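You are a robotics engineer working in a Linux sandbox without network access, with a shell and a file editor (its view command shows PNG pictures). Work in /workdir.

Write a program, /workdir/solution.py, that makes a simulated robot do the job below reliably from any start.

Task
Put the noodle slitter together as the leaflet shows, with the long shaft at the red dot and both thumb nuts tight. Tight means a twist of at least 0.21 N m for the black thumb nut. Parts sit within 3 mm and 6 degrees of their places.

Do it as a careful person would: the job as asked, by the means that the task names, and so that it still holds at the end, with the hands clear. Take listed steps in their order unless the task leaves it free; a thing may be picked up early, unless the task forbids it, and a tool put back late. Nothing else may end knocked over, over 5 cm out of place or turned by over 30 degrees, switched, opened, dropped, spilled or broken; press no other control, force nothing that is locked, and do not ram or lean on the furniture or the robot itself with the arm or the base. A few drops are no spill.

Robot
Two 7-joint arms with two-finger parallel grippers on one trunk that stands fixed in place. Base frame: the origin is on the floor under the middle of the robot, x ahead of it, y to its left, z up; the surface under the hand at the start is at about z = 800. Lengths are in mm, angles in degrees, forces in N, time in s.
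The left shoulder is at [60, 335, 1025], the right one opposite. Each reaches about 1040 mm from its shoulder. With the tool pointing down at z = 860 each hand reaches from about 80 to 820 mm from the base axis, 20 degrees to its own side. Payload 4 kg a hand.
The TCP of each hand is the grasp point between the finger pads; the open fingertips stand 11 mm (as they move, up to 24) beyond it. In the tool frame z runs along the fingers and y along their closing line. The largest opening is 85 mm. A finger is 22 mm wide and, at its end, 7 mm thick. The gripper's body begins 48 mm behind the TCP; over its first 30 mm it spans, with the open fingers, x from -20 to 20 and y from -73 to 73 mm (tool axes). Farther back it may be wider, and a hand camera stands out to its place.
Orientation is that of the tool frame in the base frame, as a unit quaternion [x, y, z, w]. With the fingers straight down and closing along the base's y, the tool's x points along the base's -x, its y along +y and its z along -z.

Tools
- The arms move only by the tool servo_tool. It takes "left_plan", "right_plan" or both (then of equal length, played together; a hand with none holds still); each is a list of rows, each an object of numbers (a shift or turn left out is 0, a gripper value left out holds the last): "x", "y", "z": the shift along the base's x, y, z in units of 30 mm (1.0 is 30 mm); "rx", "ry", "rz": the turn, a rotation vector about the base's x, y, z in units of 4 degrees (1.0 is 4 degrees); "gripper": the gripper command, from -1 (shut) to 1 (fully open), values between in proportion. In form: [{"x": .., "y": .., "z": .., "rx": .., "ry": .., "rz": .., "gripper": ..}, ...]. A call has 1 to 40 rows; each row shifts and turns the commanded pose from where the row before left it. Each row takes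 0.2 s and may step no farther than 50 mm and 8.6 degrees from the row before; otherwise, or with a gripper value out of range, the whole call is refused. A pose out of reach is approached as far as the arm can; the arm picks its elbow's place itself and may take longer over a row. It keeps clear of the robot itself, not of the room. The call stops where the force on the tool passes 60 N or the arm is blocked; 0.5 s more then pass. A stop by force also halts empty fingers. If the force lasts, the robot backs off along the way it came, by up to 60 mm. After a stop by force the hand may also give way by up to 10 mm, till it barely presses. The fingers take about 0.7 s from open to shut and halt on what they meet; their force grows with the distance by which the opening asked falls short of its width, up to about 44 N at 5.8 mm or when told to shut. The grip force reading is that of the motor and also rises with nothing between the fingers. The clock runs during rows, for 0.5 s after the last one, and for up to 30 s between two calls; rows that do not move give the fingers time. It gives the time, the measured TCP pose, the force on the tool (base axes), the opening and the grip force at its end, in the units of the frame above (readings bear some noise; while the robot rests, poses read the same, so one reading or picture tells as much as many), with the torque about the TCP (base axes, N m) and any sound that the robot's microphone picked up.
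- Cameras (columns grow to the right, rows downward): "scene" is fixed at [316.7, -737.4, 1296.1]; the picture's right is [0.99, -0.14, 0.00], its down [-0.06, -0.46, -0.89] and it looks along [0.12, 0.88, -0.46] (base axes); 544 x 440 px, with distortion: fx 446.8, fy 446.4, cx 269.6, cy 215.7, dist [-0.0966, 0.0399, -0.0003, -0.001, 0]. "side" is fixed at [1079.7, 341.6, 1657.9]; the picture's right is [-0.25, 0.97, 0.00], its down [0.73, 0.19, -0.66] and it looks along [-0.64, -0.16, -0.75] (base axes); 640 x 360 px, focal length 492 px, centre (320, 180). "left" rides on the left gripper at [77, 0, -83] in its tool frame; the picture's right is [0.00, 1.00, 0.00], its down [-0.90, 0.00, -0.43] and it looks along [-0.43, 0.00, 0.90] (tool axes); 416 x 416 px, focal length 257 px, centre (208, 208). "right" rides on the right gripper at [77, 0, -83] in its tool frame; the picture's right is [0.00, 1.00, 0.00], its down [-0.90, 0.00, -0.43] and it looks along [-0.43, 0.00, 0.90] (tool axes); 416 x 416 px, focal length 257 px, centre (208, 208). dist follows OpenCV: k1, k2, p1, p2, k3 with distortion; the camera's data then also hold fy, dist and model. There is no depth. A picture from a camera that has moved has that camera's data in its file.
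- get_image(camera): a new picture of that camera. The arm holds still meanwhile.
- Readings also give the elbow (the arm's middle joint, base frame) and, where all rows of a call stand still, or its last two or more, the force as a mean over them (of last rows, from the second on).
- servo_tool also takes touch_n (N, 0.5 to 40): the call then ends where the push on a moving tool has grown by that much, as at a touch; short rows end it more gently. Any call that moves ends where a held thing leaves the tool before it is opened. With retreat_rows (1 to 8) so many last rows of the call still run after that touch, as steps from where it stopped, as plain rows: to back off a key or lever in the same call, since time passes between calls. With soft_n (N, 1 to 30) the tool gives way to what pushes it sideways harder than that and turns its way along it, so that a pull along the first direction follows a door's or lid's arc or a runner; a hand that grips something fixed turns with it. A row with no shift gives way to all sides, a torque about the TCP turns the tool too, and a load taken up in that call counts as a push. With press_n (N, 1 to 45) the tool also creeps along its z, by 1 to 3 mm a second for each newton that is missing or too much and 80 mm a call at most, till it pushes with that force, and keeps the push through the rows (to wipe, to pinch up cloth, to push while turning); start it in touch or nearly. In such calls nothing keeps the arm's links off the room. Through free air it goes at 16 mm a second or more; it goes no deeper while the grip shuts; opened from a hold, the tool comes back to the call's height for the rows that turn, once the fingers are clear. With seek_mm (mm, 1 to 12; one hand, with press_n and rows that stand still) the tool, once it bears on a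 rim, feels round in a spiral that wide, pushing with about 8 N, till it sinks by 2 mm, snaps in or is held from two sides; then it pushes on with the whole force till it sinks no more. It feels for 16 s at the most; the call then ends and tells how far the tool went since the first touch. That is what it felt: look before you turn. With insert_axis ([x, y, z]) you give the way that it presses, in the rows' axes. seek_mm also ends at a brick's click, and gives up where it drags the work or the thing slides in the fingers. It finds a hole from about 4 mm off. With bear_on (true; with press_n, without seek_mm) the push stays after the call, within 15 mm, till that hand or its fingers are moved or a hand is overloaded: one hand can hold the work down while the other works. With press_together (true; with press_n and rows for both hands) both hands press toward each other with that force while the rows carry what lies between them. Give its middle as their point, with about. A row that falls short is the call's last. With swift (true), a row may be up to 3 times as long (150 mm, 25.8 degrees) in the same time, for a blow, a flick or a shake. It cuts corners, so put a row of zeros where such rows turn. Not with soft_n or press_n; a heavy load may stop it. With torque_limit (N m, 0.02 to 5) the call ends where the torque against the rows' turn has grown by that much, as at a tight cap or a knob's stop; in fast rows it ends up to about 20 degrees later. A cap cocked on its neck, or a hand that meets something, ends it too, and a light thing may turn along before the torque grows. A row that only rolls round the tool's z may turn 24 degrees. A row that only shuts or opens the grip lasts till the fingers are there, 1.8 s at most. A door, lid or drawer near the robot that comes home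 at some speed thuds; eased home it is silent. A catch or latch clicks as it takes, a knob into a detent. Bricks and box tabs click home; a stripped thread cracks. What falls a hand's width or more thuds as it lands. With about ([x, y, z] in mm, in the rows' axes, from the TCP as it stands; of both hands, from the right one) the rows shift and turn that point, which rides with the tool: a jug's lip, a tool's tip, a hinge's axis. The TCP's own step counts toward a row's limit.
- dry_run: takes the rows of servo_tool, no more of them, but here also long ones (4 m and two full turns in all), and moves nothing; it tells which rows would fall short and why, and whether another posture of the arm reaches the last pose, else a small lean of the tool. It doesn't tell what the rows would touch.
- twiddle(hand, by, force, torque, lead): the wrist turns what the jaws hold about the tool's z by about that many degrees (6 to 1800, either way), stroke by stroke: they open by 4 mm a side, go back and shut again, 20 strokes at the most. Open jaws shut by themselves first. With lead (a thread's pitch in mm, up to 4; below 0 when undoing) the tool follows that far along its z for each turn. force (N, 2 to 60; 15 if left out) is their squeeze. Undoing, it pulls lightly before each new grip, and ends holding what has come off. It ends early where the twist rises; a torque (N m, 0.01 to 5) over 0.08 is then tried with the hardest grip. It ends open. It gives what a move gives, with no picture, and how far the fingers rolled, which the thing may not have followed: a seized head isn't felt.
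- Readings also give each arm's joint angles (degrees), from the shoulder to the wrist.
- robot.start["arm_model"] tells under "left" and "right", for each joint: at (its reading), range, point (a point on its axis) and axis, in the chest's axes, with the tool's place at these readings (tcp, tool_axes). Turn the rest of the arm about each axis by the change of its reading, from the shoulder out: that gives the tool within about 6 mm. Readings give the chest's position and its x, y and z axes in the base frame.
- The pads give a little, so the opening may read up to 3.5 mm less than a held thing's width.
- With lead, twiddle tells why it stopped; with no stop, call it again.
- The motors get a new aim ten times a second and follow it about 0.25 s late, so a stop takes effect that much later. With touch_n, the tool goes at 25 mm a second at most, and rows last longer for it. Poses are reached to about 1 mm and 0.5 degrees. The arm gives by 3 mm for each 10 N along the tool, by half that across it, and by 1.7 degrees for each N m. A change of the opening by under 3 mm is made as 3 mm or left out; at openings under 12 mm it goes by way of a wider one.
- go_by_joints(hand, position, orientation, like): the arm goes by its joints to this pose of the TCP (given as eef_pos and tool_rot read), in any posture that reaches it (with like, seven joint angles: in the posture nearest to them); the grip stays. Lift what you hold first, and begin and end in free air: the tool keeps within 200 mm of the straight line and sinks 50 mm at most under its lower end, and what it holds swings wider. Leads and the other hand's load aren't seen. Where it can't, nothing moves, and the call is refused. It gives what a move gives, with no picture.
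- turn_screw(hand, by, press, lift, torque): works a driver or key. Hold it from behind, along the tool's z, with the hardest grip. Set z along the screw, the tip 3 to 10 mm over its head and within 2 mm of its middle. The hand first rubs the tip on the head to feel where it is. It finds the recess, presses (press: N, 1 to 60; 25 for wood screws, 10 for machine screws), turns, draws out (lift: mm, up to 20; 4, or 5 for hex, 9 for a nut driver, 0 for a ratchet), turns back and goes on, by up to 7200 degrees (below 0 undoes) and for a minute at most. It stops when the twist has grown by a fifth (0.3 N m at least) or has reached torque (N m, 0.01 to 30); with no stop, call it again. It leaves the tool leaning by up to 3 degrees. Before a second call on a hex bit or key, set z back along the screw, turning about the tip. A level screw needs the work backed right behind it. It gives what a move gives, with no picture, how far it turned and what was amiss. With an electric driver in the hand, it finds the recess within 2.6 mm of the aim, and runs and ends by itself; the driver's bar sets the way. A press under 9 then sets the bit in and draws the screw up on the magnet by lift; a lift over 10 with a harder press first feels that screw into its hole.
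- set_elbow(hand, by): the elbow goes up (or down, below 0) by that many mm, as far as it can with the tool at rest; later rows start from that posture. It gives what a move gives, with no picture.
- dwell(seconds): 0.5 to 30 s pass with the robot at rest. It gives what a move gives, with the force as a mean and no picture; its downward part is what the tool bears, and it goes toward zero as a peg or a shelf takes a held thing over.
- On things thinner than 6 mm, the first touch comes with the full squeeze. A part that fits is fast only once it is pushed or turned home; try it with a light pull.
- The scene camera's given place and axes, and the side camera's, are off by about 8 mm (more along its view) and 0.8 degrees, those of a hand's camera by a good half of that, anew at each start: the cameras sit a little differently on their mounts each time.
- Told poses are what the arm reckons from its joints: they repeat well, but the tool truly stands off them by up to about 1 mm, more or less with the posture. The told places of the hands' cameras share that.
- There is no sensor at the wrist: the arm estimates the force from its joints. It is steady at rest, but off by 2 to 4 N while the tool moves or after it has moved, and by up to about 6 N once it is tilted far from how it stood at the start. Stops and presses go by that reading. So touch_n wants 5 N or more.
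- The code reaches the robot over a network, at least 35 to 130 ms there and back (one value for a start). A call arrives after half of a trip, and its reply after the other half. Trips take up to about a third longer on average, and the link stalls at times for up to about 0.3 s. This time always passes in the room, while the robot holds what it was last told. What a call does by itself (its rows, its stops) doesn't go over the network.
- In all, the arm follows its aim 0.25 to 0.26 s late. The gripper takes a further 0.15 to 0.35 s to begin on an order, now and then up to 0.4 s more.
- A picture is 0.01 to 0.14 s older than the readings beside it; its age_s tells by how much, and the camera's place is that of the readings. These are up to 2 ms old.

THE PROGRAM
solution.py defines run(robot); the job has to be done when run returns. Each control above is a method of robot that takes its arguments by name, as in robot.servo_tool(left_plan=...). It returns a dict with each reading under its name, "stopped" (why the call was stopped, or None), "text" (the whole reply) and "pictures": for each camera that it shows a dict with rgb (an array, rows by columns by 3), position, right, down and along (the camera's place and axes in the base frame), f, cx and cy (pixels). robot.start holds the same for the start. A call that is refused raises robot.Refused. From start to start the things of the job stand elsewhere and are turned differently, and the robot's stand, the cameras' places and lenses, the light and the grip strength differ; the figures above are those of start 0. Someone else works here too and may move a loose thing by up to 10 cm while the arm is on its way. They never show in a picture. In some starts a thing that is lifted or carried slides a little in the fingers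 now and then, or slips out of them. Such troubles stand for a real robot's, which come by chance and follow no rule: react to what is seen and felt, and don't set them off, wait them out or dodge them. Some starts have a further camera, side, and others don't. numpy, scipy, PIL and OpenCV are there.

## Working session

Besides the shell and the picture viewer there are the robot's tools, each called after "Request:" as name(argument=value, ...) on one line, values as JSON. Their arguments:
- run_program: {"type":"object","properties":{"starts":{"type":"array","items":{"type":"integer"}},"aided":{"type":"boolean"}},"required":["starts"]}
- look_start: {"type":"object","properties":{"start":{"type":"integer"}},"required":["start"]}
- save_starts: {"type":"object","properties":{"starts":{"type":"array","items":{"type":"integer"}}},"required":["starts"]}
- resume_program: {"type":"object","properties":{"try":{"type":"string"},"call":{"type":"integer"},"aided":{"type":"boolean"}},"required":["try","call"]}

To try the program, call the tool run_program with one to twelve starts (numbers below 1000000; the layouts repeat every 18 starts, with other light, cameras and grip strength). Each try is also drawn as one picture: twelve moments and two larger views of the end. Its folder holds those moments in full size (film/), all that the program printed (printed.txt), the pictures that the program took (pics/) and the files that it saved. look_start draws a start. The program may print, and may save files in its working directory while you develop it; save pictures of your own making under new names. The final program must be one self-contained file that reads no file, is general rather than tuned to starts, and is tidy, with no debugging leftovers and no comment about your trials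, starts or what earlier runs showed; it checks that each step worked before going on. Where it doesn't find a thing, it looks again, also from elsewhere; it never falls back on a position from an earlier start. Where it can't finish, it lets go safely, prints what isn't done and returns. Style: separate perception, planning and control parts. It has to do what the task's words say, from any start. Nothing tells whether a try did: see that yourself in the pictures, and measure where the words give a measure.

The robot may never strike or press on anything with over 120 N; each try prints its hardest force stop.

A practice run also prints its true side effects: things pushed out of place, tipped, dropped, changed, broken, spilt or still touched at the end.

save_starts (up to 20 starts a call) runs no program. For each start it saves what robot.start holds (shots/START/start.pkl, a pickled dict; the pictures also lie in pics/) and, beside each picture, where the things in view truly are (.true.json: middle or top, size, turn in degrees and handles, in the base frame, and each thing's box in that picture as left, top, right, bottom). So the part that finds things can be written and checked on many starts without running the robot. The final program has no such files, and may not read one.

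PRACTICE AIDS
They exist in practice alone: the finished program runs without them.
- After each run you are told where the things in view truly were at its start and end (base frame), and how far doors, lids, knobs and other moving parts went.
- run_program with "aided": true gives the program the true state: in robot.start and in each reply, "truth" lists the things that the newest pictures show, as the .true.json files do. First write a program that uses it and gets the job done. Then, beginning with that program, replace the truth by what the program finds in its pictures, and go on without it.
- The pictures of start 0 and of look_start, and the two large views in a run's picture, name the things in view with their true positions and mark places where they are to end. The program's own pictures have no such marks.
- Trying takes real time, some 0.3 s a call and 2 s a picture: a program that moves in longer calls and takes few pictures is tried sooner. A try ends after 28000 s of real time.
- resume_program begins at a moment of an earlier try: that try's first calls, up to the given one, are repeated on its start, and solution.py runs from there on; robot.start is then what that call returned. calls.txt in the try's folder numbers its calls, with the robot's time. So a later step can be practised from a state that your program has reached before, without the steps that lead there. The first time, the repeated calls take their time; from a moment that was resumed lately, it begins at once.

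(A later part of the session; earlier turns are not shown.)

```bash
cd /workdir; awk '/step 0 build/,/step 2 build/' runs/026_start64/log.txt | grep -v "line_up\|untwist\|grip 85" | cut -c1-235
```

```text
== call 42 t=114.8 step 0 build short shaft
  fit#44 refit_loose rack m=0.58 pos [574.27 474.96 800.29] d [-0.02 -0.65  0.  ] yaw -100.7 (+0.1) tilt 0.0
  fit#44 refit_loose short shaft m=0.62 pos [585.22 533.65 806.38] d [-0.13 -0.25  0.05] yaw -100.7 (+0.0) tilt 0.0 TRUE [585.0, 535.0, 861.0] foot 806.0 yaw -101.0 tilt 0
  #46 servo_tool {'touch_n': 8.0} pos [584.9, 533.9, 891.2] F [-0.7, 0.3, 0.3] Tz 0.05 w 29.9 stop=  
  #47 grip 0 -> 12.0 pos [584.9 533.9 891.5]
  fit#49 rack_hangs rack m=0.54 pos [574.28 474.89 800.09] d [ 0.01 -0.07 -0.2 ] yaw -100.9 (-0.2) tilt 0.4
  fit#49 rack_hangs rack m=0.28 pos [572.49 475.25 830.38] d [-1.79  0.3   0.09] yaw -101.0 (-0.2) tilt 0.2
  #50 servo_tool {} pos [524.1, -24.9, 1008.7] F [-0.3, 1.0, 0.5] Tz 0.25 w 0.0 stop=row 26 (left hand): the held thing left the tool  heard: thud, thud
>> Trouble with the short shaft: the short shaft slipped out of the fingers
== call 51 t=147.1 step 0 recover short shaft
  #53 grip 16 -> 16.1 pos [ 524.3  -24.7 1008.9]
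  stock table 800.3 (array([487.92, 199.63, 800.29]), -91.6) (array([574.14, 475.3 , 800.29]), -100.8) 19 built 0 lack {'short shaft': 1}
  fit#73 refit_frame frame m=0.73 pos [487.73 199.82 800.29] d [-0.19  0.19  0.  ] yaw -91.7 (-0.1) tilt 0.0 TRUE [488.0, 200.0, 865.0] foot 800.0 yaw -92.0 tilt 0
  tip#73 round tip m=0.20 off [0.19 0.57 0.  ] yaw -0.0
  fit#73 find_built short shaft m=0.30 pos [488.62 220.13 814.17] d [ 0.31  0.33 -0.12] yaw -91.7 (-0.0) tilt 0.8 TRUE [518.0, -123.0, 806.0] foot 800.0 yaw 176.0 tilt 90
  fit#77 refit_frame frame m=0.73 pos [487.79 200.01 800.29] d [0.06 0.2  0.  ] yaw -91.5 (+0.1) tilt 0.0 TRUE [488.0, 200.0, 865.0] foot 800.0 yaw -92.0 tilt 0
  tip#77 round tip m=0.20 off [-0.75  2.26  0.  ] yaw -0.0
  fit#77 find_built short shaft m=0.28 pos [488.87 219.95 814.34] d [ 0.51 -0.05  0.05] yaw -91.6 (+0.0) tilt 0.8 TRUE [518.0, -123.0, 806.0] foot 800.0 yaw 176.0 tilt 90
  PLACES [([516.0, -134.0], 0.75), ([520.0, -64.0], 0.37)]
STRAY short shaft 88 [516.0, -134.0, 806.0] views [82, 84, 86, 88] 0.72 [ 518.25 -121.99  806.19] tilt 90 to -94  TRUE [518.0, -123.0, 806.0] foot 800.0 yaw 176.0 tilt 90 [(90, 0.72), (0, 0.28)]
STRAY short shaft 97 [518.0, -122.0, 806.0] views [91, 93, 95, 97] 0.69 [ 518.57 -122.96  806.19] tilt 90 to -94  TRUE [518.0, -123.0, 806.0] foot 800.0 yaw 176.0 tilt 90 [(90, 0.69), (0, 0.26)]
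  RIGHTING short shaft tilt 90: ('right', Pose(pos=array([ 518.26, -127.19,  824.43]), yaw=-94.0824777126836, lean=np.float64(-56.0)), (0, 0, 46), 12.0)
  #100 servo_tool {'touch_n': 8.0} pos [516.9, -127.6, 824.8] F [2.6, 0.9, -0.4] Tz 0.17 w 26.0 stop=  
  #101 grip 0 -> 12.0 pos [ 517.1 -126.8  824.5]
  #104 servo_tool {'touch_n': 6} pos [540.2, -78.5, 858.0] F [0.6, 1.4, -1.2] Tz 0.08 w 12.0 stop=row 27 (right hand): TOUCH  
  release short shaft at [267.89  44.08  -0.63]
  #106 grip 28 -> 27.6 pos [540.3 -78.5 858. ]
  #107 SET DOWN short shaft [524.38 -69.42 854.83] tilt 0 lean 34
  #108 NOT AT right goal [ 330. -480. 1120.] yaw 180.0 lean 0.0 off [206.4 399.1 -57.7] turn [  9.06  33.29 -29.18] joints [  7.  56. -34.  29.  -2. 118. -63.]
STRAY short shaft 119 [524.0, -69.0, 855.0] views [113, 115, 117, 119] 0.73 [524.09 -69.7  854.79] tilt 0 to 0  TRUE [524.0, -69.0, 855.0] foot 800.0 yaw 154.0 tilt 0 [(0, 0.73), (90, 0.1)]
STRAY short shaft 128 [524.0, -70.0, 855.0] views [122, 124, 126, 128] 0.62 [524.07 -69.95 854.79] tilt 0 to 0  TRUE [524.0, -69.0, 855.0] foot 800.0 yaw 154.0 tilt 0 [(0, 0.62), (90, 0.09)]
  fit#130 refit_loose short shaft m=0.43 pos [523.54 -69.23 800.29] d [-0.53  0.72  0.  ] yaw -0.0 (-0.0) tilt 0.0 TRUE [524.0, -69.0, 855.0] foot 800.0 yaw 154.0 tilt 0
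  #132 servo_tool {'touch_n': 8.0} pos [523.3, -69.0, 884.9] F [-0.8, -0.4, 0.6] Tz 0.27 w 30.4 stop=  
  #133 grip 0 -> 12.0 pos [523.3 -68.9 884.6]
  fit#136 find_load short shaft m=0.60 pos [524.91 -24.66 859.99] d [ 0.08 -0.03  0.  ] yaw 117.7 (+0.0) tilt 0.2 TRUE [525.0, -24.0, 914.0] foot 860.0 yaw -89.0 tilt 0
  fit#136 find_load short shaft m=0.60 pos [524.84 -25.04 860.29] d [ 0.01 -0.41  0.3 ] yaw 117.7 (+0.0) tilt 0.4 TRUE [525.0, -24.0, 914.0] foot 860.0 yaw -89.0 tilt 0
  fit#138 trim_frame frame m=0.75 pos [488.04 200.03 800.29] d [0.25 0.01 0.  ] yaw -91.6 (+0.0) tilt 0.0 TRUE [488.0, 200.0, 865.0] foot 800.0 yaw -92.0 tilt 0
  #140 servo_tool {'touch_n': 6} pos [519.1, 219.6, 898.6] F [-0.9, 0.0, 0.1] Tz 0.3 w 12.0 stop=row 18 (left hand): TOUCH  
  #145 servo_tool {'touch_n': 6} pos [488.5, 220.4, 903.2] F [-0.3, 0.0, -0.8] Tz 0.38 w 12.0 stop=  
  #146 servo_tool {'touch_n': 8.0} pos [488.7, 220.4, 898.2] F [-1.4, -0.2, 1.3] Tz 0.43 w 12.0 stop=row 4 (left hand): TOUCH  
  release short shaft at [-20.44  -0.04  13.6 ]
  #148 grip 28 -> 27.6 pos [488.5 220.5 898.2]
  fit#151 refit_frame frame m=0.75 pos [487.7  199.71 800.29] d [-0.34 -0.31  0.  ] yaw -91.7 (-0.1) tilt 0.0 TRUE [488.0, 200.0, 865.0] foot 800.0 yaw -92.0 tilt 0
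  tip#151 round tip m=0.71 off [-0.2  -0.03  0.  ] yaw 0.0
  fit#151 find_built short shaft m=0.70 pos [487.86 219.67 814.65] d [-0.42 -0.04  0.36] yaw -91.7 (-0.0) tilt 0.3 TRUE [489.0, 220.0, 869.0] foot 814.0 yaw 107.0 tilt 0
== call 151 t=413.5 step 1 build long shaft
  fit#153 refit_loose rack m=0.56 pos [573.65 474.95 800.29] d [-0.49 -0.35  0.  ] yaw -100.9 (-0.1) tilt 0.0
  fit#153 refit_loose long shaft m=0.66 pos [575.39 484.55 806.37] d [-0.04  0.09 -0.02] yaw -100.8 (-0.0) tilt 0.0 TRUE [576.0, 485.0, 871.0] foot 806.0 yaw -101.0 tilt 0
  #155 servo_tool {'touch_n': 8.0} pos [575.3, 484.9, 898.7] F [-0.4, -0.3, 0.8] Tz 0.16 w 30.4 stop=  
  #156 grip 0 -> 12.0 pos [575.5 485.1 898.6]
  fit#158 rack_hangs rack m=0.57 pos [573.58 474.86 799.97] d [-0.07 -0.09 -0.32] yaw -100.7 (+0.2) tilt 0.2
  fit#158 rack_hangs rack m=0.19 pos [573.89 473.92 830.26] d [ 0.24 -1.03 -0.03] yaw -100.7 (+0.1) tilt 0.5
  fit#160 find_load long shaft m=0.68 pos [524.2  -24.85 860.37] d [ 0.26 -0.08  0.  ] yaw -43.5 (+0.0) tilt 0.1 TRUE [525.0, -23.0, 925.0] foot 860.0 yaw -44.0 tilt 0
  fit#160 find_load long shaft m=0.70 pos [524.32 -24.59 860.3 ] d [ 0.38  0.17 -0.07] yaw -43.5 (+0.0) tilt 0.1 TRUE [525.0, -23.0, 925.0] foot 860.0 yaw -44.0 tilt 0
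  #161 servo_tool {} pos [512.2, 42.6, 1053.0] F [-1.0, -0.7, 0.6] Tz 0.11 w 0.0 stop=row 17 (left hand): the held thing left the tool  heard: thud
>> Trouble with the long shaft: the long shaft slipped out of the fingers
== call 162 t=438.6 step 1 recover long shaft
  #163 grip 44 -> 43.7 pos [ 329.5 -479.3 1120.5]
  #164 grip 16 -> 16.1 pos [ 512.3   42.8 1052.9]
  stock table 800.3 (array([487.94, 199.88, 800.29]), -91.6) (array([573.91, 475.27, 800.29]), -100.7) 18 built 1 lack {'long shaft': 1}
  fit#184 refit_frame frame m=0.73 pos [487.95 199.66 800.29] d [ 0.01 -0.22  0.  ] yaw -91.7 (-0.1) tilt 0.0 TRUE [488.0, 200.0, 865.0] foot 800.0 yaw -92.0 tilt 0
  tip#184 square tip m=0.24 off [ 1.92 -0.54  0.  ] yaw -9.8
  fit#184 find_built long shaft m=0.32 pos [488.   180.16 814.07] d [ 0.63  0.5  -0.22] yaw -91.7 (+0.0) tilt 0.9 TRUE [522.0, 95.0, 818.0] foot 799.0 yaw -47.0 tilt 79
  fit#188 refit_frame frame m=0.75 pos [487.85 199.9  800.29] d [-0.1   0.25  0.  ] yaw -91.5 (+0.1) tilt 0.0 TRUE [488.0, 200.0, 865.0] foot 800.0 yaw -92.0 tilt 0
  tip#188 square tip m=0.26 off [1.83 3.12 0.  ] yaw 12.0
  fit#188 find_built long shaft m=0.29 pos [487.34 180.45 814.23] d [ 0.05  0.54 -0.06] yaw -91.6 (+0.0) tilt 0.4 TRUE [522.0, 95.0, 818.0] foot 799.0 yaw -47.0 tilt 79
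  PLACES [([520.0, 58.0], 0.58)]
STRAY long shaft 196 [520.0, 58.0, 806.0] views [190, 192, 194, 196] 0.65 [522.    94.02 819.79] tilt 100 to -94  TRUE [522.0, 95.0, 818.0] foot 799.0 yaw -47.0 tilt 79 [(100, 0.65), (80, 0.64), (90, 0.46)]
STRAY long shaft 205 [522.0, 94.0, 820.0] views [199, 201, 203, 205] 0.58 [522.3   93.01 819.18] tilt 80 to 86  TRUE [522.0, 95.0, 818.0] foot 799.0 yaw -47.0 tilt 79 [(80, 0.58), (100, 0.57), (90, 0.49), (0, 0.32)]
  RIGHTING long shaft tilt 80: ('left', Pose(pos=array([520.75,  70.65, 835.71]), yaw=86.03562799775119, lean=np.float64(12.0)), (0, 0, 46), 12.0)
  #208 servo_tool {'touch_n': 8.0} pos [521.0, 69.4, 836.2] F [-1.6, 1.5, 1.1] Tz 0.32 w 25.5 stop=  
  #209 grip 0 -> 11.5 pos [521.   69.4 836. ]
  #212 servo_tool {'touch_n': 6} pos [487.4, -47.9, 828.1] F [-1.0, -0.1, -0.3] Tz 0.17 w 11.5 stop=row 26 (left hand): TOUCH  
  release long shaft at [224.01  43.78   7.55]
  #214 grip 28 -> 28.1 pos [486.9 -47.1 828.2]
  #215 SET DOWN long shaft [469.23 -57.18 806.39] tilt 90 lean 2
STRAY long shaft 223 [469.0, -57.0, 806.0] views [217, 219, 221, 223] 0.75 [469.09 -57.04 806.19] tilt 90 to -150  TRUE [469.0, -57.0, 806.0] foot 799.0 yaw 120.0 tilt 90 [(90, 0.75), (0, 0.23)]
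STRAY long shaft 232 [469.0, -57.0, 806.0] views [226, 228, 230, 232] 0.75 [468.99 -57.57 806.19] tilt 90 to -150  TRUE [469.0, -57.0, 806.0] foot 799.0 yaw 120.0 tilt 90 [(90, 0.75), (0, 0.24)]
  RIGHTING long shaft tilt 90: ('left', Pose(pos=array([466.1 , -59.21, 827.82]), yaw=29.69176871142389, lean=np.float64(36.0)), (0, 0, 62), 12.0)
  #236 servo_tool {'touch_n': 8.0} pos [465.9, -59.6, 827.4] F [-1.3, 1.2, 1.3] Tz 0.28 w 25.5 stop=  
  #237 grip 0 -> 11.5 pos [465.9 -59.6 827.5]
  #240 servo_tool {'touch_n': 6} pos [505.0, -25.5, 867.9] F [0.5, 1.1, 2.8] Tz 0.24 w 11.5 stop=row 27 (left hand): TOUCH  
  release long shaft at [224.39  45.04  -0.49]
  #242 grip 28 -> 28.1 pos [504.9 -25.6 867.9]
  #243 SET DOWN long shaft [526.22 -25.66 864.82] tilt 0 lean -55
STRAY long shaft 254 [526.0, -26.0, 865.0] views [248, 250, 252, 254] 0.70 [524.94 -25.26 864.79] tilt 0 to 0  TRUE [525.0, -25.0, 865.0] foot 800.0 yaw -169.0 tilt 0 [(0, 0.7), (90, 0.13)]
STRAY long shaft 263 [525.0, -25.0, 865.0] views [257, 259, 261, 263] 0.63 [524.95 -25.38 864.79] tilt 0 to 0  TRUE [525.0, -25.0, 865.0] foot 800.0 yaw -169.0 tilt 0 [(0, 0.63), (90, 0.13)]
  fit#265 refit_loose long shaft m=0.42 pos [524.41 -25.13 800.29] d [-0.54  0.25  0.  ] yaw 8.0 (+5.9) tilt 0.0 TRUE [525.0, -25.0, 865.0] foot 800.0 yaw -169.0 tilt 0
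  #267 servo_tool {'touch_n': 8.0} pos [524.0, -24.4, 892.3] F [0.8, -0.1, 0.3] Tz 0.12 w 29.9 stop=  
  #268 grip 0 -> 11.5 pos [524.  -24.4 892.3]
  fit#271 find_load long shaft m=0.64 pos [524.1  -25.65 860.29] d [-0.08  0.03  0.  ] yaw 125.5 (+0.0) tilt 0.2 TRUE [525.0, -25.0, 924.0] foot 860.0 yaw -52.0 tilt 0
  fit#271 find_load long shaft m=0.70 pos [523.97 -26.16 860.04] d [-0.21 -0.49 -0.25] yaw 125.5 (-0.0) tilt 0.3 TRUE [525.0, -25.0, 924.0] foot 860.0 yaw -52.0 tilt 0
  fit#273 trim_frame frame m=0.80 pos [487.93 199.95 800.29] d [0.08 0.04 0.  ] yaw -91.6 (+0.0) tilt 0.0 TRUE [488.0, 200.0, 865.0] foot 800.0 yaw -92.0 tilt 0
  #275 servo_tool {'touch_n': 6} pos [517.3, 179.4, 906.4] F [-0.3, 0.1, 0.8] Tz 0.3 w 11.5 stop=row 18 (left hand): TOUCH  
  #282 servo_tool {'touch_n': 6} pos [487.4, 180.6, 922.0] F [0.0, 0.3, 0.7] Tz 0.11 w 11.5 stop=row 3 (left hand): TOUCH  
  #290 servo_tool {'touch_n': 6} pos [487.4, 182.2, 921.7] F [-1.0, -1.0, 0.6] Tz 0.2 w 11.5 stop=row 4 (left hand): TOUCH  
  #294 servo_tool {'touch_n': 6} pos [487.4, 179.7, 921.5] F [1.5, 0.6, 0.4] Tz 0.2 w 11.5 stop=row 4 (left hand): TOUCH  
  #300 servo_tool {'touch_n': 6} pos [486.6, 180.8, 921.5] F [1.1, 0.1, -1.0] Tz 0.2 w 11.5 stop=row 4 (left hand): TOUCH  
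  #308 servo_tool {'touch_n': 6} pos [488.6, 180.5, 921.7] F [-1.9, 0.1, -2.1] Tz 0.21 w 11.5 stop=row 3 (left hand): TOUCH  
  #314 servo_tool {'touch_n': 6} pos [487.0, 181.5, 921.9] F [1.9, 0.6, -1.1] Tz 0.26 w 11.5 stop=row 4 (left hand): TOUCH  
  #320 servo_tool {'touch_n': 6} pos [488.4, 179.4, 921.6] F [-2.7, 0.8, -0.1] Tz 0.24 w 11.5 stop=row 4 (left hand): TOUCH  
  #324 servo_tool {'touch_n': 6} pos [488.9, 182.0, 921.8] F [-2.1, -0.5, -0.1] Tz 0.16 w 11.5 stop=row 3 (left hand): TOUCH  
  #332 servo_tool {'touch_n': 6} pos [486.5, 179.0, 921.9] F [1.9, -0.2, -0.6] Tz 0.25 w 11.5 stop=row 4 (left hand): TOUCH  
  #338 servo_tool {'touch_n': 6} pos [487.4, 183.3, 922.1] F [-0.4, -0.6, 0.6] Tz 0.14 w 11.5 stop=row 3 (left hand): TOUCH  
  #342 servo_tool {'touch_n': 6} pos [487.2, 178.0, 922.0] F [-0.3, 1.0, -0.1] Tz 0.06 w 11.5 stop=row 3 (left hand): TOUCH  
>> Trouble with the long shaft: the long shaft did not go on
== call 344 t=889.1 step 1 recover long shaft
  #346 servo_tool {'touch_n': 10} pos [486.7, 178.1, 1053.5] F [0.1, -0.1, -1.0] Tz 0.12 w 11.5 stop=  
  #348 servo_tool {'touch_n': 6} pos [524.5, -25.9, 908.3] F [-0.3, -0.4, 0.0] Tz 0.21 w 11.5 stop=row 19 (left hand): TOUCH  
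  release long shaft at [224.92  43.45  15.9 ]
  #350 grip 28 -> 28.1 pos [524.5 -25.9 908.3]
  #351 SET DOWN long shaft [525.17 -26.19 864.81] tilt 0 lean -0
  stock table 800.3 (array([487.75, 199.73, 800.29]), -91.6) (array([573.89, 475.58, 800.29]), -100.7) 18 built 1 lack {'long shaft': 1}
  fit#389 refit_frame frame m=0.76 pos [488.14 199.9  800.29] d [0.39 0.17 0.  ] yaw -91.8 (-0.1) tilt 0.0 TRUE [488.0, 200.0, 865.0] foot 800.0 yaw -92.0 tilt 0
  tip#389 square tip m=0.28 off [ 1.73 -0.52  0.  ] yaw -17.1
  fit#389 find_built long shaft m=0.35 pos [487.78 179.63 813.93] d [ 0.21 -0.27 -0.36] yaw -91.7 (+0.0) tilt 0.8 TRUE [522.0, -25.0, 865.0] foot 800.0 yaw -139.0 tilt 0
  fit#391 refit_frame frame m=0.75 pos [487.76 199.94 800.29] d [-0.38  0.04  0.  ] yaw -91.5 (+0.1) tilt 0.0 TRUE [488.0, 200.0, 865.0] foot 800.0 yaw -92.0 tilt 0
  tip#391 square tip m=0.25 off [1.93 2.89 0.  ] yaw 15.5
  fit#391 find_built long shaft m=0.32 pos [487.54 180.52 814.17] d [ 0.36  0.58 -0.12] yaw -91.7 (+0.0) tilt 0.2 TRUE [522.0, -25.0, 865.0] foot 800.0 yaw -139.0 tilt 0
  PLACES [([522.0, -28.0], 0.29), ([524.0, -98.0], 0.13)]
STRAY long shaft 399 [525.0, -26.0, 865.0] views [393, 395, 397, 399] 0.68 [521.96 -25.06 864.79] tilt 0 to 0  TRUE [522.0, -25.0, 865.0] foot 800.0 yaw -139.0 tilt 0 [(0, 0.68), (90, 0.13)]
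STRAY long shaft 408 [522.0, -25.0, 865.0] views [402, 404, 406, 408] 0.60 [522.06 -24.97 864.79] tilt 0 to 0  TRUE [522.0, -25.0, 865.0] foot 800.0 yaw -139.0 tilt 0 [(0, 0.6), (90, 0.12)]
  fit#410 refit_loose long shaft m=0.35 pos [521.65 -24.5  800.29] d [-0.42  0.47  0.  ] yaw -0.4 (-0.7) tilt 0.0 TRUE [522.0, -25.0, 865.0] foot 800.0 yaw -139.0 tilt 0
  #412 servo_tool {'touch_n': 8.0} pos [521.6, -24.3, 892.3] F [-0.3, -0.3, 0.9] Tz 0.16 w 29.9 stop=  
  #413 grip 0 -> 12.0 pos [521.6 -24.3 892.2]
  fit#416 find_load long shaft m=0.63 pos [526.24 -24.38 860.49] d [ 0.01 -0.    0.  ] yaw 146.2 (+0.0) tilt 0.2 TRUE [527.0, -23.0, 925.0] foot 860.0 yaw 8.0 tilt 0
  fit#416 find_load long shaft m=0.67 pos [526.19 -24.59 859.37] d [-0.04 -0.2  -1.12] yaw 146.2 (-0.0) tilt 0.3 TRUE [527.0, -23.0, 925.0] foot 860.0 yaw 8.0 tilt 0
  fit#418 trim_frame frame m=0.81 pos [487.6  200.13 800.29] d [-0.16  0.19  0.  ] yaw -91.7 (+0.0) tilt 0.0 TRUE [488.0, 200.0, 865.0] foot 800.0 yaw -92.0 tilt 0
  #420 servo_tool {'touch_n': 6} pos [518.1, 179.8, 906.2] F [0.0, 0.4, 0.4] Tz 0.15 w 12.0 stop=row 18 (left hand): TOUCH  
  #425 servo_tool {'touch_n': 6} pos [487.2, 180.5, 911.7] F [-0.6, 1.2, -1.0] Tz 0.29 w 12.0 stop=  
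  #426 servo_tool {'touch_n': 8.0} pos [487.4, 179.7, 906.2] F [-0.7, 0.5, 1.2] Tz 0.17 w 12.0 stop=row 4 (left hand): TOUCH  
  release long shaft at [20.01  0.6  14.  ]
  #428 grip 28 -> 28.1 pos [487.5 179.7 906.2]
  fit#431 refit_frame frame m=0.76 pos [487.89 199.88 800.29] d [ 0.29 -0.25  0.  ] yaw -91.8 (-0.1) tilt 0.0 TRUE [488.0, 200.0, 865.0] foot 800.0 yaw -92.0 tilt 0
  tip#431 square tip m=0.64 off [-0.13 -0.04  0.  ] yaw 23.7
  fit#431 find_built long shaft m=0.77 pos [487.15 179.13 814.81] d [-0.16 -0.76  0.52] yaw -91.7 (-0.0) tilt 0.4 TRUE [487.0, 180.0, 879.0] foot 814.0 yaw -155.0 tilt 0
== call 431 t=1100.2 step 2 build spacer
```

```bash
cd /workdir && wc -l src/*.py && cat build.py && cat ed.py && cat src/a_head.py
```

```text
    44 src/a_head.py
    53 src/arm0.py
   264 src/b_shapes.py
   805 src/c_see.py
   350 src/d_plan.py
   669 src/e_act.py
  2185 total
#!/usr/bin/env python3
"""build.py final | build.py dev [run_folder call] [extra.py]"""
import sys, glob, pickle
src=''.join(open(f).read() for f in sorted(glob.glob('/workdir/src/[a-z]_*.py')))
a=sys.argv[1:]
if a[0]=='dev':
    extra=''.join(open(x).read() for x in a if x.endswith('.py')); a=[x for x in a if not x.endswith('.py')]
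    res=None
    if len(a)>1:
        fh=open(f'/workdir/runs/{a[1]}/states.pkl','rb')
        while True:
            try: n,st=pickle.load(fh)
            except EOFError: break
            if n==int(a[2]): res=(n,st)
        assert res
        import os, zlib, numpy as np
        f=f'/workdir/runs/{a[1]}/background.npy'
        res+=(zlib.compress(pickle.dumps((np.load(f)*50).clip(0,255).astype(np.uint8),2)) if os.path.exists(f) else None,)
    src+='\n'+extra+f'\n_RESUME = {res!r}\n'.replace('np.float64','float')+open('/workdir/debug_tail.py').read()
compile(src,'solution.py','exec')
open('/workdir/solution.py','w').write(src)
B,C,D,E='/workdir/src/b_shapes.py','/workdir/src/c_see.py','/workdir/src/d_plan.py','/workdir/src/e_act.py'
A='/workdir/src/a_head.py'; T='/workdir/debug_tail.py'
def sub(path, a, b):
    s=open(path).read(); assert s.count(a)==1, (path,a,s.count(a)); open(path,'w').write(s.replace(a,b))
def between(path, a, b, new):
    s=open(path).read(); i=s.index(a); j=s.index(b,i) if b else len(s); open(path,'w').write(s[:i]+new+s[j:])
"""Assembles the noodle slitter as its leaflet shows.

The file has four parts: shapes of the things, perception, planning and control.
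Lengths are in mm, angles in degrees and forces in N; places are in the robot's base frame.
"""
from copy import copy
from dataclasses import dataclass, field
from itertools import product, takewhile

import cv2
import numpy as np
from scipy.optimize import least_squares, minimize
from scipy.spatial import KDTree
from scipy.spatial.transform import Rotation

UP = np.array([0.0, 0.0, 1.0])


class Trouble(Exception):
    """A step did not work out."""


def wrap(angle, period=360.0):
    """The angle brought to within half a period of zero."""
    return (angle + period / 2) % period - period / 2


def bearing(vector):
    return float(np.degrees(np.arctan2(vector[1], vector[0])))


def heading(angle):
    return np.array([np.cos(np.radians(angle)), np.sin(np.radians(angle)), 0.0])


def turned(yaw):
    return Rotation.from_euler("z", yaw, degrees=True)


def span(a, b):
    """The level distance between two places."""
    return float(np.hypot(a[0] - b[0], a[1] - b[1]))
```

```bash
cd /workdir && cat src/d_plan.py
```

```text
# ======================================================================================
# Planning
# ======================================================================================

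SHOULDERS = {"left": np.array([60.0, 335.0, 1025.0]), "right": np.array([60.0, -335.0, 1025.0])}
UPPER_ARM, FOREARM, WRIST_BACK = 421.0, 314.0, 309.5
WRIST_REACH, LEAST_REACH, LEAST_SPAN = 715.0, 233.0, 190.0
WRIST_LANE = (-520.0, 700.0)
HOVER, PALM_ROOM = 60.0, 43.0
STUD_REACH, FRAME_SLIDE = 682.0, 40.0
LEANS = (-56.0, 36.0)
CARRYING, CROSSING, ABOVE_CRANK = 35.0, 160.0, 210.0
TIP_LEVEL = {"ring": 3.0, "spacer": 3.0, "gear": 3.0, "bush": 11.5, "nut": 5.0, "plate": 2.5,
             "short shaft": 60.0, "long shaft": 68.0, "crank": 7.0}


def leaflet_steps():
    """The parts in the leaflet's order, each at its place in the frame's axes."""
    short, long = SOCKET_X["short shaft"], SOCKET_X["long shaft"]
    steps = [("short shaft", short, BASE_TOP), ("long shaft", long, BASE_TOP)]
    for level in range(5):
        on_long, on_short = ("ring", "spacer") if level % 2 else ("spacer", "ring")
        z = SOCKET_TOP + level * STACK_PITCH
        steps += [(on_long, long, z), (on_short, short, z)]
    steps += [("gear", x, SOCKET_TOP + 5 * STACK_PITCH) for x in (short, long)]
    steps += [("plate", 0.0, SHOULDER_TOP)]
    steps += [("bush", x, BUSH_LEVEL) for x in (short, long)]
    steps += [("nut", x, PLATE_TOP) for x in POST_X]
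    steps += [("crank", long, CRANK_LEVEL)]
    return [Body(kind, np.array([x, 0.0, z]), turned(-90 if kind == "crank" else 0)) for kind, x, z in steps]


def sits_right(part, place):
    return part.pos[2] < place.pos[2] + 4.5 and (part.kind != "crank" or abs(wrap(part.yaw - place.yaw)) < 3)


def alike(part, other):
    return part.kind == other.kind and span(part.pos, other.pos) < 8 and abs(part.tilt - other.tilt) < 5


def as_built(part, place):
    """The part at its place, turned as it was seen if it is a gear."""
    return Body(place.kind, place.pos, turned(part.yaw) if part.kind == "gear" else place.rot)


@dataclass
class Pose:
    """A place of the TCP, with the tool's yaw and lean."""
    pos: np.ndarray
    yaw: float
    lean: float = 0.0

    @property
    def rot(self):
        return attitude(self.yaw, self.lean)

    def shifted(self, shift):
        return Pose(self.pos + shift, self.yaw, self.lean)

    def raised(self, height):
        return self.shifted(height * UP)

    def toward(self, other, share):
        return Pose(*(a + share * (b - a) for a, b in
                      ((self.pos, other.pos), (self.yaw, other.yaw), (self.lean, other.lean))))

    def steps_to(self, other, pace):
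        """Evenly spaced poses up to the other one, each within one row of the last."""
        turn = np.hypot(other.yaw - self.yaw, other.lean - self.lean)
        count = int(max(1, np.ceil(np.linalg.norm(other.pos - self.pos) / pace), np.ceil(turn / 7.0)))
        return [self.toward(other, (k + 1) / count) for k in range(count)]


def wrist_turn(side, pose):
    """How far the last joint stands from the middle of its range."""
    return wrap(pose.yaw - bearing(pose.pos - SHOULDERS[side]) - 180)


def unwound(side, pose):
    """The same pose, its yaw counted the way that the last joint gets there."""
    return Pose(pose.pos, bearing(pose.pos - SHOULDERS[side]) + 180 + wrist_turn(side, pose), pose.lean)


def wrist_place(side, pose):
    return pose.pos - pose.rot.apply([0, 0, WRIST_BACK]) - SHOULDERS[side]


def wrist_angles(side, pose):
    """The roll, bend and roll of the three wrist joints, with the elbow straight up."""
    wrist = wrist_place(side, pose)
    far = np.linalg.norm(wrist)
    slant = np.arccos(np.clip((FOREARM ** 2 + far ** 2 - UPPER_ARM ** 2) / (2 * FOREARM * far), -1, 1))
    forearm = attitude(bearing(wrist) + 180, np.degrees(slant - np.arcsin(wrist[2] / far)) - 90)
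    first, bend, last = (forearm.inv() * pose.rot).as_euler("ZYZ", degrees=True)
    return wrap(first + 180), bend, wrap(last + 180)


def in_reach(side, pose):
    wrist = wrist_place(side, pose)
    across = bearing(wrist) * (1 if side == "right" else -1)
    if not (LEAST_REACH < np.linalg.norm(wrist) < WRIST_REACH and np.hypot(*wrist[:2]) > LEAST_SPAN and across < 68
            and WRIST_LANE[0] < wrist[1] + SHOULDERS[side][1] < WRIST_LANE[1]):
        return False
    first, bend, last = wrist_angles(side, pose)
    return abs(first) < 110 and 12 < bend < 104 and max(abs(last), abs(wrist_turn(side, pose))) <= 155


def drawn_in(side, pose):
    """The pose, drawn toward the shoulder if it is too far away."""
    wrist = wrist_place(side, pose)
    excess = np.hypot(*wrist[:2]) - np.sqrt(max((WRIST_REACH - 1) ** 2 - wrist[2] ** 2, 0))
    return pose.shifted(-max(excess, 0) * heading(bearing(wrist)))


def easy_posture(side, way, table):
    """A high pose at this bearing from the shoulder, and the joint angles that reach it without twisting the arm."""
    place = np.r_[(SHOULDERS[side] + 400 * heading(way))[:2], table + 340]
    return Pose(place, way + 180), [-way if side == "left" else way, 15, 0, 80, 0, 85, 0]


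def clearance(pose, boxes, obstacles):
    """The least distance from the boxes, which ride with the tool, to the obstacles."""
    near = obstacles[np.linalg.norm(obstacles[:, :2] - pose.pos[:2], axis=1) < 200 + 4 * abs(pose.lean)]
    if not len(near):
        return 100.0
    points = pose.rot.inv().apply(near - pose.pos)[:, None]
    outside = np.maximum(np.maximum(boxes[:, 0] - points, points - boxes[:, 1]), 0)
    return float(np.sqrt((outside ** 2).sum(2).min()))


def room_for(side, pose, boxes, obstacles):
    """The room that the boxes have on their way down to the pose; below 0 if the arm does not reach it."""
    if not (in_reach(side, pose) and in_reach(side, pose.raised(HOVER))):
        return -1.0
    return min(clearance(pose.raised(height), boxes, obstacles) for height in (0, HOVER / 2, HOVER))


def repeats(side, pose, scene):
    """How often the hand has already set to work in about this pose."""
    return sum(side == hand and span(pose.pos, other.pos) < 25 and abs(wrap(pose.yaw - other.yaw)) < 20
               and abs(pose.lean - other.lean) < 10 for hand, other in scene.tried)


def hang(rot, boxes):
    """How far the boxes, which ride with the tool, reach below the TCP."""
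    down = rot.inv().apply(-UP)
    return float((boxes * down).max(1).sum(1).max())


def level_way(side, start, goal, height, pace):
    ends = [drawn_in(side, pose.raised(height - pose.pos[2])) for pose in (start, goal)]
    return ends[0].steps_to(ends[1], pace)


def by_way_of(side, start, way, goal, pace):
    """Poses that lead straight up or down onto the level way, along it, and from its end to the goal."""
    onto = start.steps_to(start.raised(way[0].pos[2] - start.pos[2]), pace)
    off = goal.raised(way[-1].pos[2] - goal.pos[2]).steps_to(goal, pace)
    return [drawn_in(side, pose) for pose in onto + way + off[:-1]] + [goal]


def route(side, start, goal, boxes, scene, carrying):
    """Poses that lead to the goal above all things; a load is kept low for as long as nothing tall is near."""
    goal, obstacles = unwound(side, goal), scene.obstacles()
    floor = scene.table + max(hang(start.toward(goal, share).rot, boxes) for share in np.linspace(0, 1, 9))
    pace, poses = 30 if carrying else 45, []
    tall = obstacles[obstacles[:, 2] > scene.table + 20]
    if carrying and clearance(start.raised(floor + CARRYING - start.pos[2]), boxes, tall) > 50:
        way = level_way(side, start, goal, floor + CARRYING, pace)
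        free = list(takewhile(lambda pose: clearance(pose, boxes, tall) > 50, way))
        if len(free) == len(way):
            return by_way_of(side, start, way, goal, 25)
        if free:
            poses, start = by_way_of(side, start, free, free[-1], 25)[:-1], free[-1]
    height = max(start.pos[2], goal.pos[2], floor + CROSSING)
    while height < scene.table + 340 and any(clearance(pose, boxes, obstacles) < 12
                                             for pose in level_way(side, start, goal, height, pace)):
        height += 20
    return poses + by_way_of(side, start, level_way(side, start, goal, height, pace), goal, min(pace - 5, 30))


def grasp_pose(part, yaw, lean=0.0):
    """The tool's pose when its shut fingers hold the part."""
    tool = attitude(yaw, lean)
    tips = part.at((0, 0, TIP_LEVEL[part.kind] + 11 * abs(np.sin(np.radians(lean)))))
    return Pose(tips - tool.apply([0, 0, fingertip(WIDTH[part.kind])]), yaw, lean)


def grasp_opening(part):
    return WIDTH[part.kind] + 18


def grasp_yaws(part):
    if part.kind == "plate":
        return [part.yaw, part.yaw + 180]
    if part.kind == "crank":
        return [part.yaw + turn + skew for turn in (0, 180) for skew in (0, -12, 12)]
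    if part.kind == "gear":
        return part.yaw + np.arange(TOOTH_PITCH / 2, 360, TOOTH_PITCH)
    return np.arange(0, 360, 15.0)


def plan_grasp(side, part, scene, leans=(0.0,)):
    """The grasp that leaves the hand the most room, and that room; None if the arm has no grasp."""
    obstacles, boxes = scene.obstacles(but=part), hand_boxes(grasp_opening(part))
    best = None
    for lean, yaw in product(leans, grasp_yaws(part)):
        pose = grasp_pose(part, yaw, lean)
        room = room_for(side, pose, boxes, obstacles)
        merit = min(room, 20) - abs(wrist_turn(side, pose)) / 60 - abs(lean) / 4 - 5 * repeats(side, pose, scene)
        if room >= 0 and (best is None or merit > best[0]):
            best = merit, pose, room
    return best and best[1:]


def tool_for(load, pos, yaw, tilt=0.0):
    """The tool's pose, at this yaw, that sets the held thing at pos, upright or tipped toward the yaw."""
    axis = load.rot.apply(UP)
    lean = wrap(float(np.degrees(np.arctan2(-axis[0], -axis[2]))) - tilt)
    return Pose(pos - attitude(yaw, lean).apply(load.pos), yaw, lean)


def box_round(body):
    hull = body.hull()
    return np.array([(hull.min(0), hull.max(0))])


def frame_yaw(side, frame):
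    """The tool's yaw for work at the frame: the fingers close across it."""
    return min((frame.yaw, frame.yaw + 180), key=lambda yaw: abs(wrist_turn(side, Pose(frame.pos, yaw))))


def plan_slide(frame):
    """A grasp on the near post and the pose to draw it to, if the left arm can't turn a nut on the far one."""
    posts = [frame.at((x, 0, STUD_TOP - PALM_ROOM + 4)) for x in POST_X]
    near, far = sorted(posts, key=lambda post: span(post, SHOULDERS["left"]))
    if span(far, SHOULDERS["left"]) < STUD_REACH:
        return None
    grasp = Pose(near, frame_yaw("left", frame))
    return grasp, grasp.shifted(FRAME_SLIDE * heading(bearing(near - far)))


def yaw_within_reach(side, pos, wanted):
    """The yaw nearest to the wanted one that leaves the last joint some way to go."""
    return wanted - wrist_turn(side, Pose(pos, wanted)) + float(np.clip(wrist_turn(side, Pose(pos, wanted)), -110, 110))


def bare_places(scene, near, side="left", apart=0.0):
    """Places on the table that this arm and the left one reach, spaced apart; the roomy and near ones first."""
    obstacles, outline, rated = scene.obstacles(), scene.outline.astype(np.float32), []
    bulk = np.where(obstacles[:, 2] > scene.table + 40, 70.0, 0.0)
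    for x, y in product(np.arange(WORK_LOW[0], WORK_HIGH[0], 15.0), np.arange(WORK_LOW[1], WORK_HIGH[1], 15.0)):
        place = np.array([x, y, scene.table])
        if (cv2.pointPolygonTest(outline, (float(x), float(y)), True) > 90
                and all(260 < span(place, SHOULDERS[arm]) < 640 for arm in (side, "left"))):
            room = (np.linalg.norm(obstacles[:, :2] - place[:2], axis=1) - bulk).min()
            rated.append((min(room, 65) - span(place, near) / 50, place))
    places = []
    for _, place in sorted(rated, key=lambda pair: -pair[0]):
        if len(places) < 60 and all(span(place, other) > apart for other in places):
            places.append(place)
    if not places:
        raise Trouble("there is no bare place on the table")
    return places


def resting_tilt(slant, slack=0.0):
    """The least tilt with which the tool can put down a load that is tipped by `slant` when the tool is upright."""
    return next(tilt for tilt in (0, 90, -90, 180) if LEANS[0] - slack <= wrap(slant - tilt) <= LEANS[1] + slack)


def plan_set_down(side, load, scene, near):
    """The pose that puts the load on a bare place, as upright as can be, and so that it can be turned further."""
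    hand = np.vstack([hand_boxes(WIDTH[load.kind] + extra) for extra in (0, 16)])
    boxes, obstacles = np.vstack([hand, box_round(load)]), scene.obstacles()
    tilt = resting_tilt(tool_for(load, near, 0).lean, 4)
    for place in bare_places(scene, near, side, 35):
        rated = []
        for yaw in np.arange(0, 360, 15.0):
            pose = tool_for(load, place, yaw, tilt)
            lowest = min(load.out_of(pose.pos, pose.rot).hull()[:, 2].min(), pose.pos[2] - hang(pose.rot, hand))
            pose = pose.raised(scene.table - lowest)
            room = -1 if repeats(side, pose, scene) else room_for(side, pose, boxes, obstacles)
            if abs(tilt) == 90 and room > 8:
                middle = np.r_[load.out_of(pose.pos, pose.rot).middle[:2], scene.table + 28]
                next_grasps = Pose(middle, yaw + 90 - tilt, LEANS[0]), Pose(middle, yaw - 90 - tilt, LEANS[1])
                room = min(room, max(room_for("left", grasp, hand, obstacles) for grasp in next_grasps))
            rated.append((min(room, 25) - abs(wrist_turn(side, pose)) / 30, room, pose))
        _, room, pose = max(rated, key=lambda entry: entry[0])
        if room > 8:
            return pose
    raise Trouble(f"there is no room to put the {load.kind} down")


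def stands_right(part, table):
    """Whether a loose part stands on the table the way that it is to be fitted."""
    return part.tilt < (15 if part.kind == "crank" else 5) and part.hull()[:, 2].min() < table + 3


def holds(kind):
    """The places at which the fingers can take a fallen part, in its own axes, and its width there."""
    if kind == "crank":
        return [((0, 0, 9), WIDTH[kind]), ((60, 0, 38), 18.4)]
    if kind in TIPS:
        return [((0, 0, z), WIDTH[kind]) for z in (62, 78, 46, 94, 32)]
    return [((0, 0, {"bush": 13.5, "nut": 10.5}.get(kind, HEIGHT[kind] / 2)), WIDTH[kind])]


def plan_righting(part, scene):
    """The arm, the grasp and the hold with which a fallen part can be turned as far upright as can be."""
    axis, hull, options = part.rot.apply(UP), part.hull(), []
    slight = part.tilt < (35 if part.kind in ("plate", "crank") else 6) or part.tilt > 174
    yaws = grasp_yaws(part) if slight else [bearing(axis), bearing(axis) + 180]
    for (hold, width), yaw, lean, off_middle, side in product(
            holds(part.kind), yaws, np.arange(LEANS[0], LEANS[1] + 1, 4.0), (0, 4, -4, 8, -8), SHOULDERS):
        place, (cos, sin, _) = part.at(hold), heading(lean)
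        depth = min(4.0, (place[2] - hull[:, 2].min() - 1.5 - 11 * abs(sin) + off_middle * sin) / cos)
        if depth > 1:
            grasp = Pose(place - attitude(yaw, lean).apply([off_middle, 0, fingertip(width) - depth]), yaw, lean)
            slant = lean + np.degrees(np.arctan2(axis @ heading(yaw), axis[2]))
            tilt = resting_tilt(slant)
            merit = (3 * min(depth, 11 - abs(off_middle)) - abs(off_middle) / 4 - abs(tilt) / 3 - 2 * (side != "left")
                     - max(abs(lean), abs(wrap(slant - tilt))) / 20 - abs(wrist_turn(side, grasp)) / 200
                     - span(place, part.middle) / 20 - 10 * repeats(side, grasp, scene))
            options.append((merit, side, grasp, hold, width))
    best, obstacles = (-np.inf, None), scene.obstacles(but=part)
    for merit, side, grasp, hold, width in sorted(options, key=lambda option: -option[0]):
        if merit + 10 < best[0]:
            break
        aside = np.linalg.norm(np.cross(hull - part.at(hold), axis), axis=1) > width / 2 + 2
        own = hull[aside & (part.kind == "crank")]
        room = room_for(side, grasp, hand_boxes(width + 14), np.vstack([obstacles, own]))
        if room > 0.5 and merit + min(room, 10) > best[0]:
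            best = merit + min(room, 10), (side, grasp, hold, width)
    if not best[1]:
        raise Trouble(f"there is no way to take up the fallen {part.kind}")
    return best[1]


def viewpoints(near, table, lowest, obstacles):
    """The arm that best looks at a place from all round, and its poses for that, each as low as is safe."""
    rounds = {side: [] for side in SHOULDERS}
    for side, turns in product(SHOULDERS, ((50, 90), (135,), (225,), (310, 270))):
        poses = [drawn_in(side, Pose(np.r_[near[:2], table + height] - (0.55 * height - 32) * heading(yaw), yaw))
                 for yaw in bearing(near - SHOULDERS[side]) + np.array(turns) for height in np.arange(lowest, 260, 30)]
        rounds[side] += [pose for pose in poses
                         if in_reach(side, pose) and clearance(pose, hand_boxes(85), obstacles) > 20][:1]
    side = max(rounds, key=lambda side: len(rounds[side]) - abs(span(near, SHOULDERS[side]) - 450) / 100
               + (side == "left"))
    return side, rounds[side]
```

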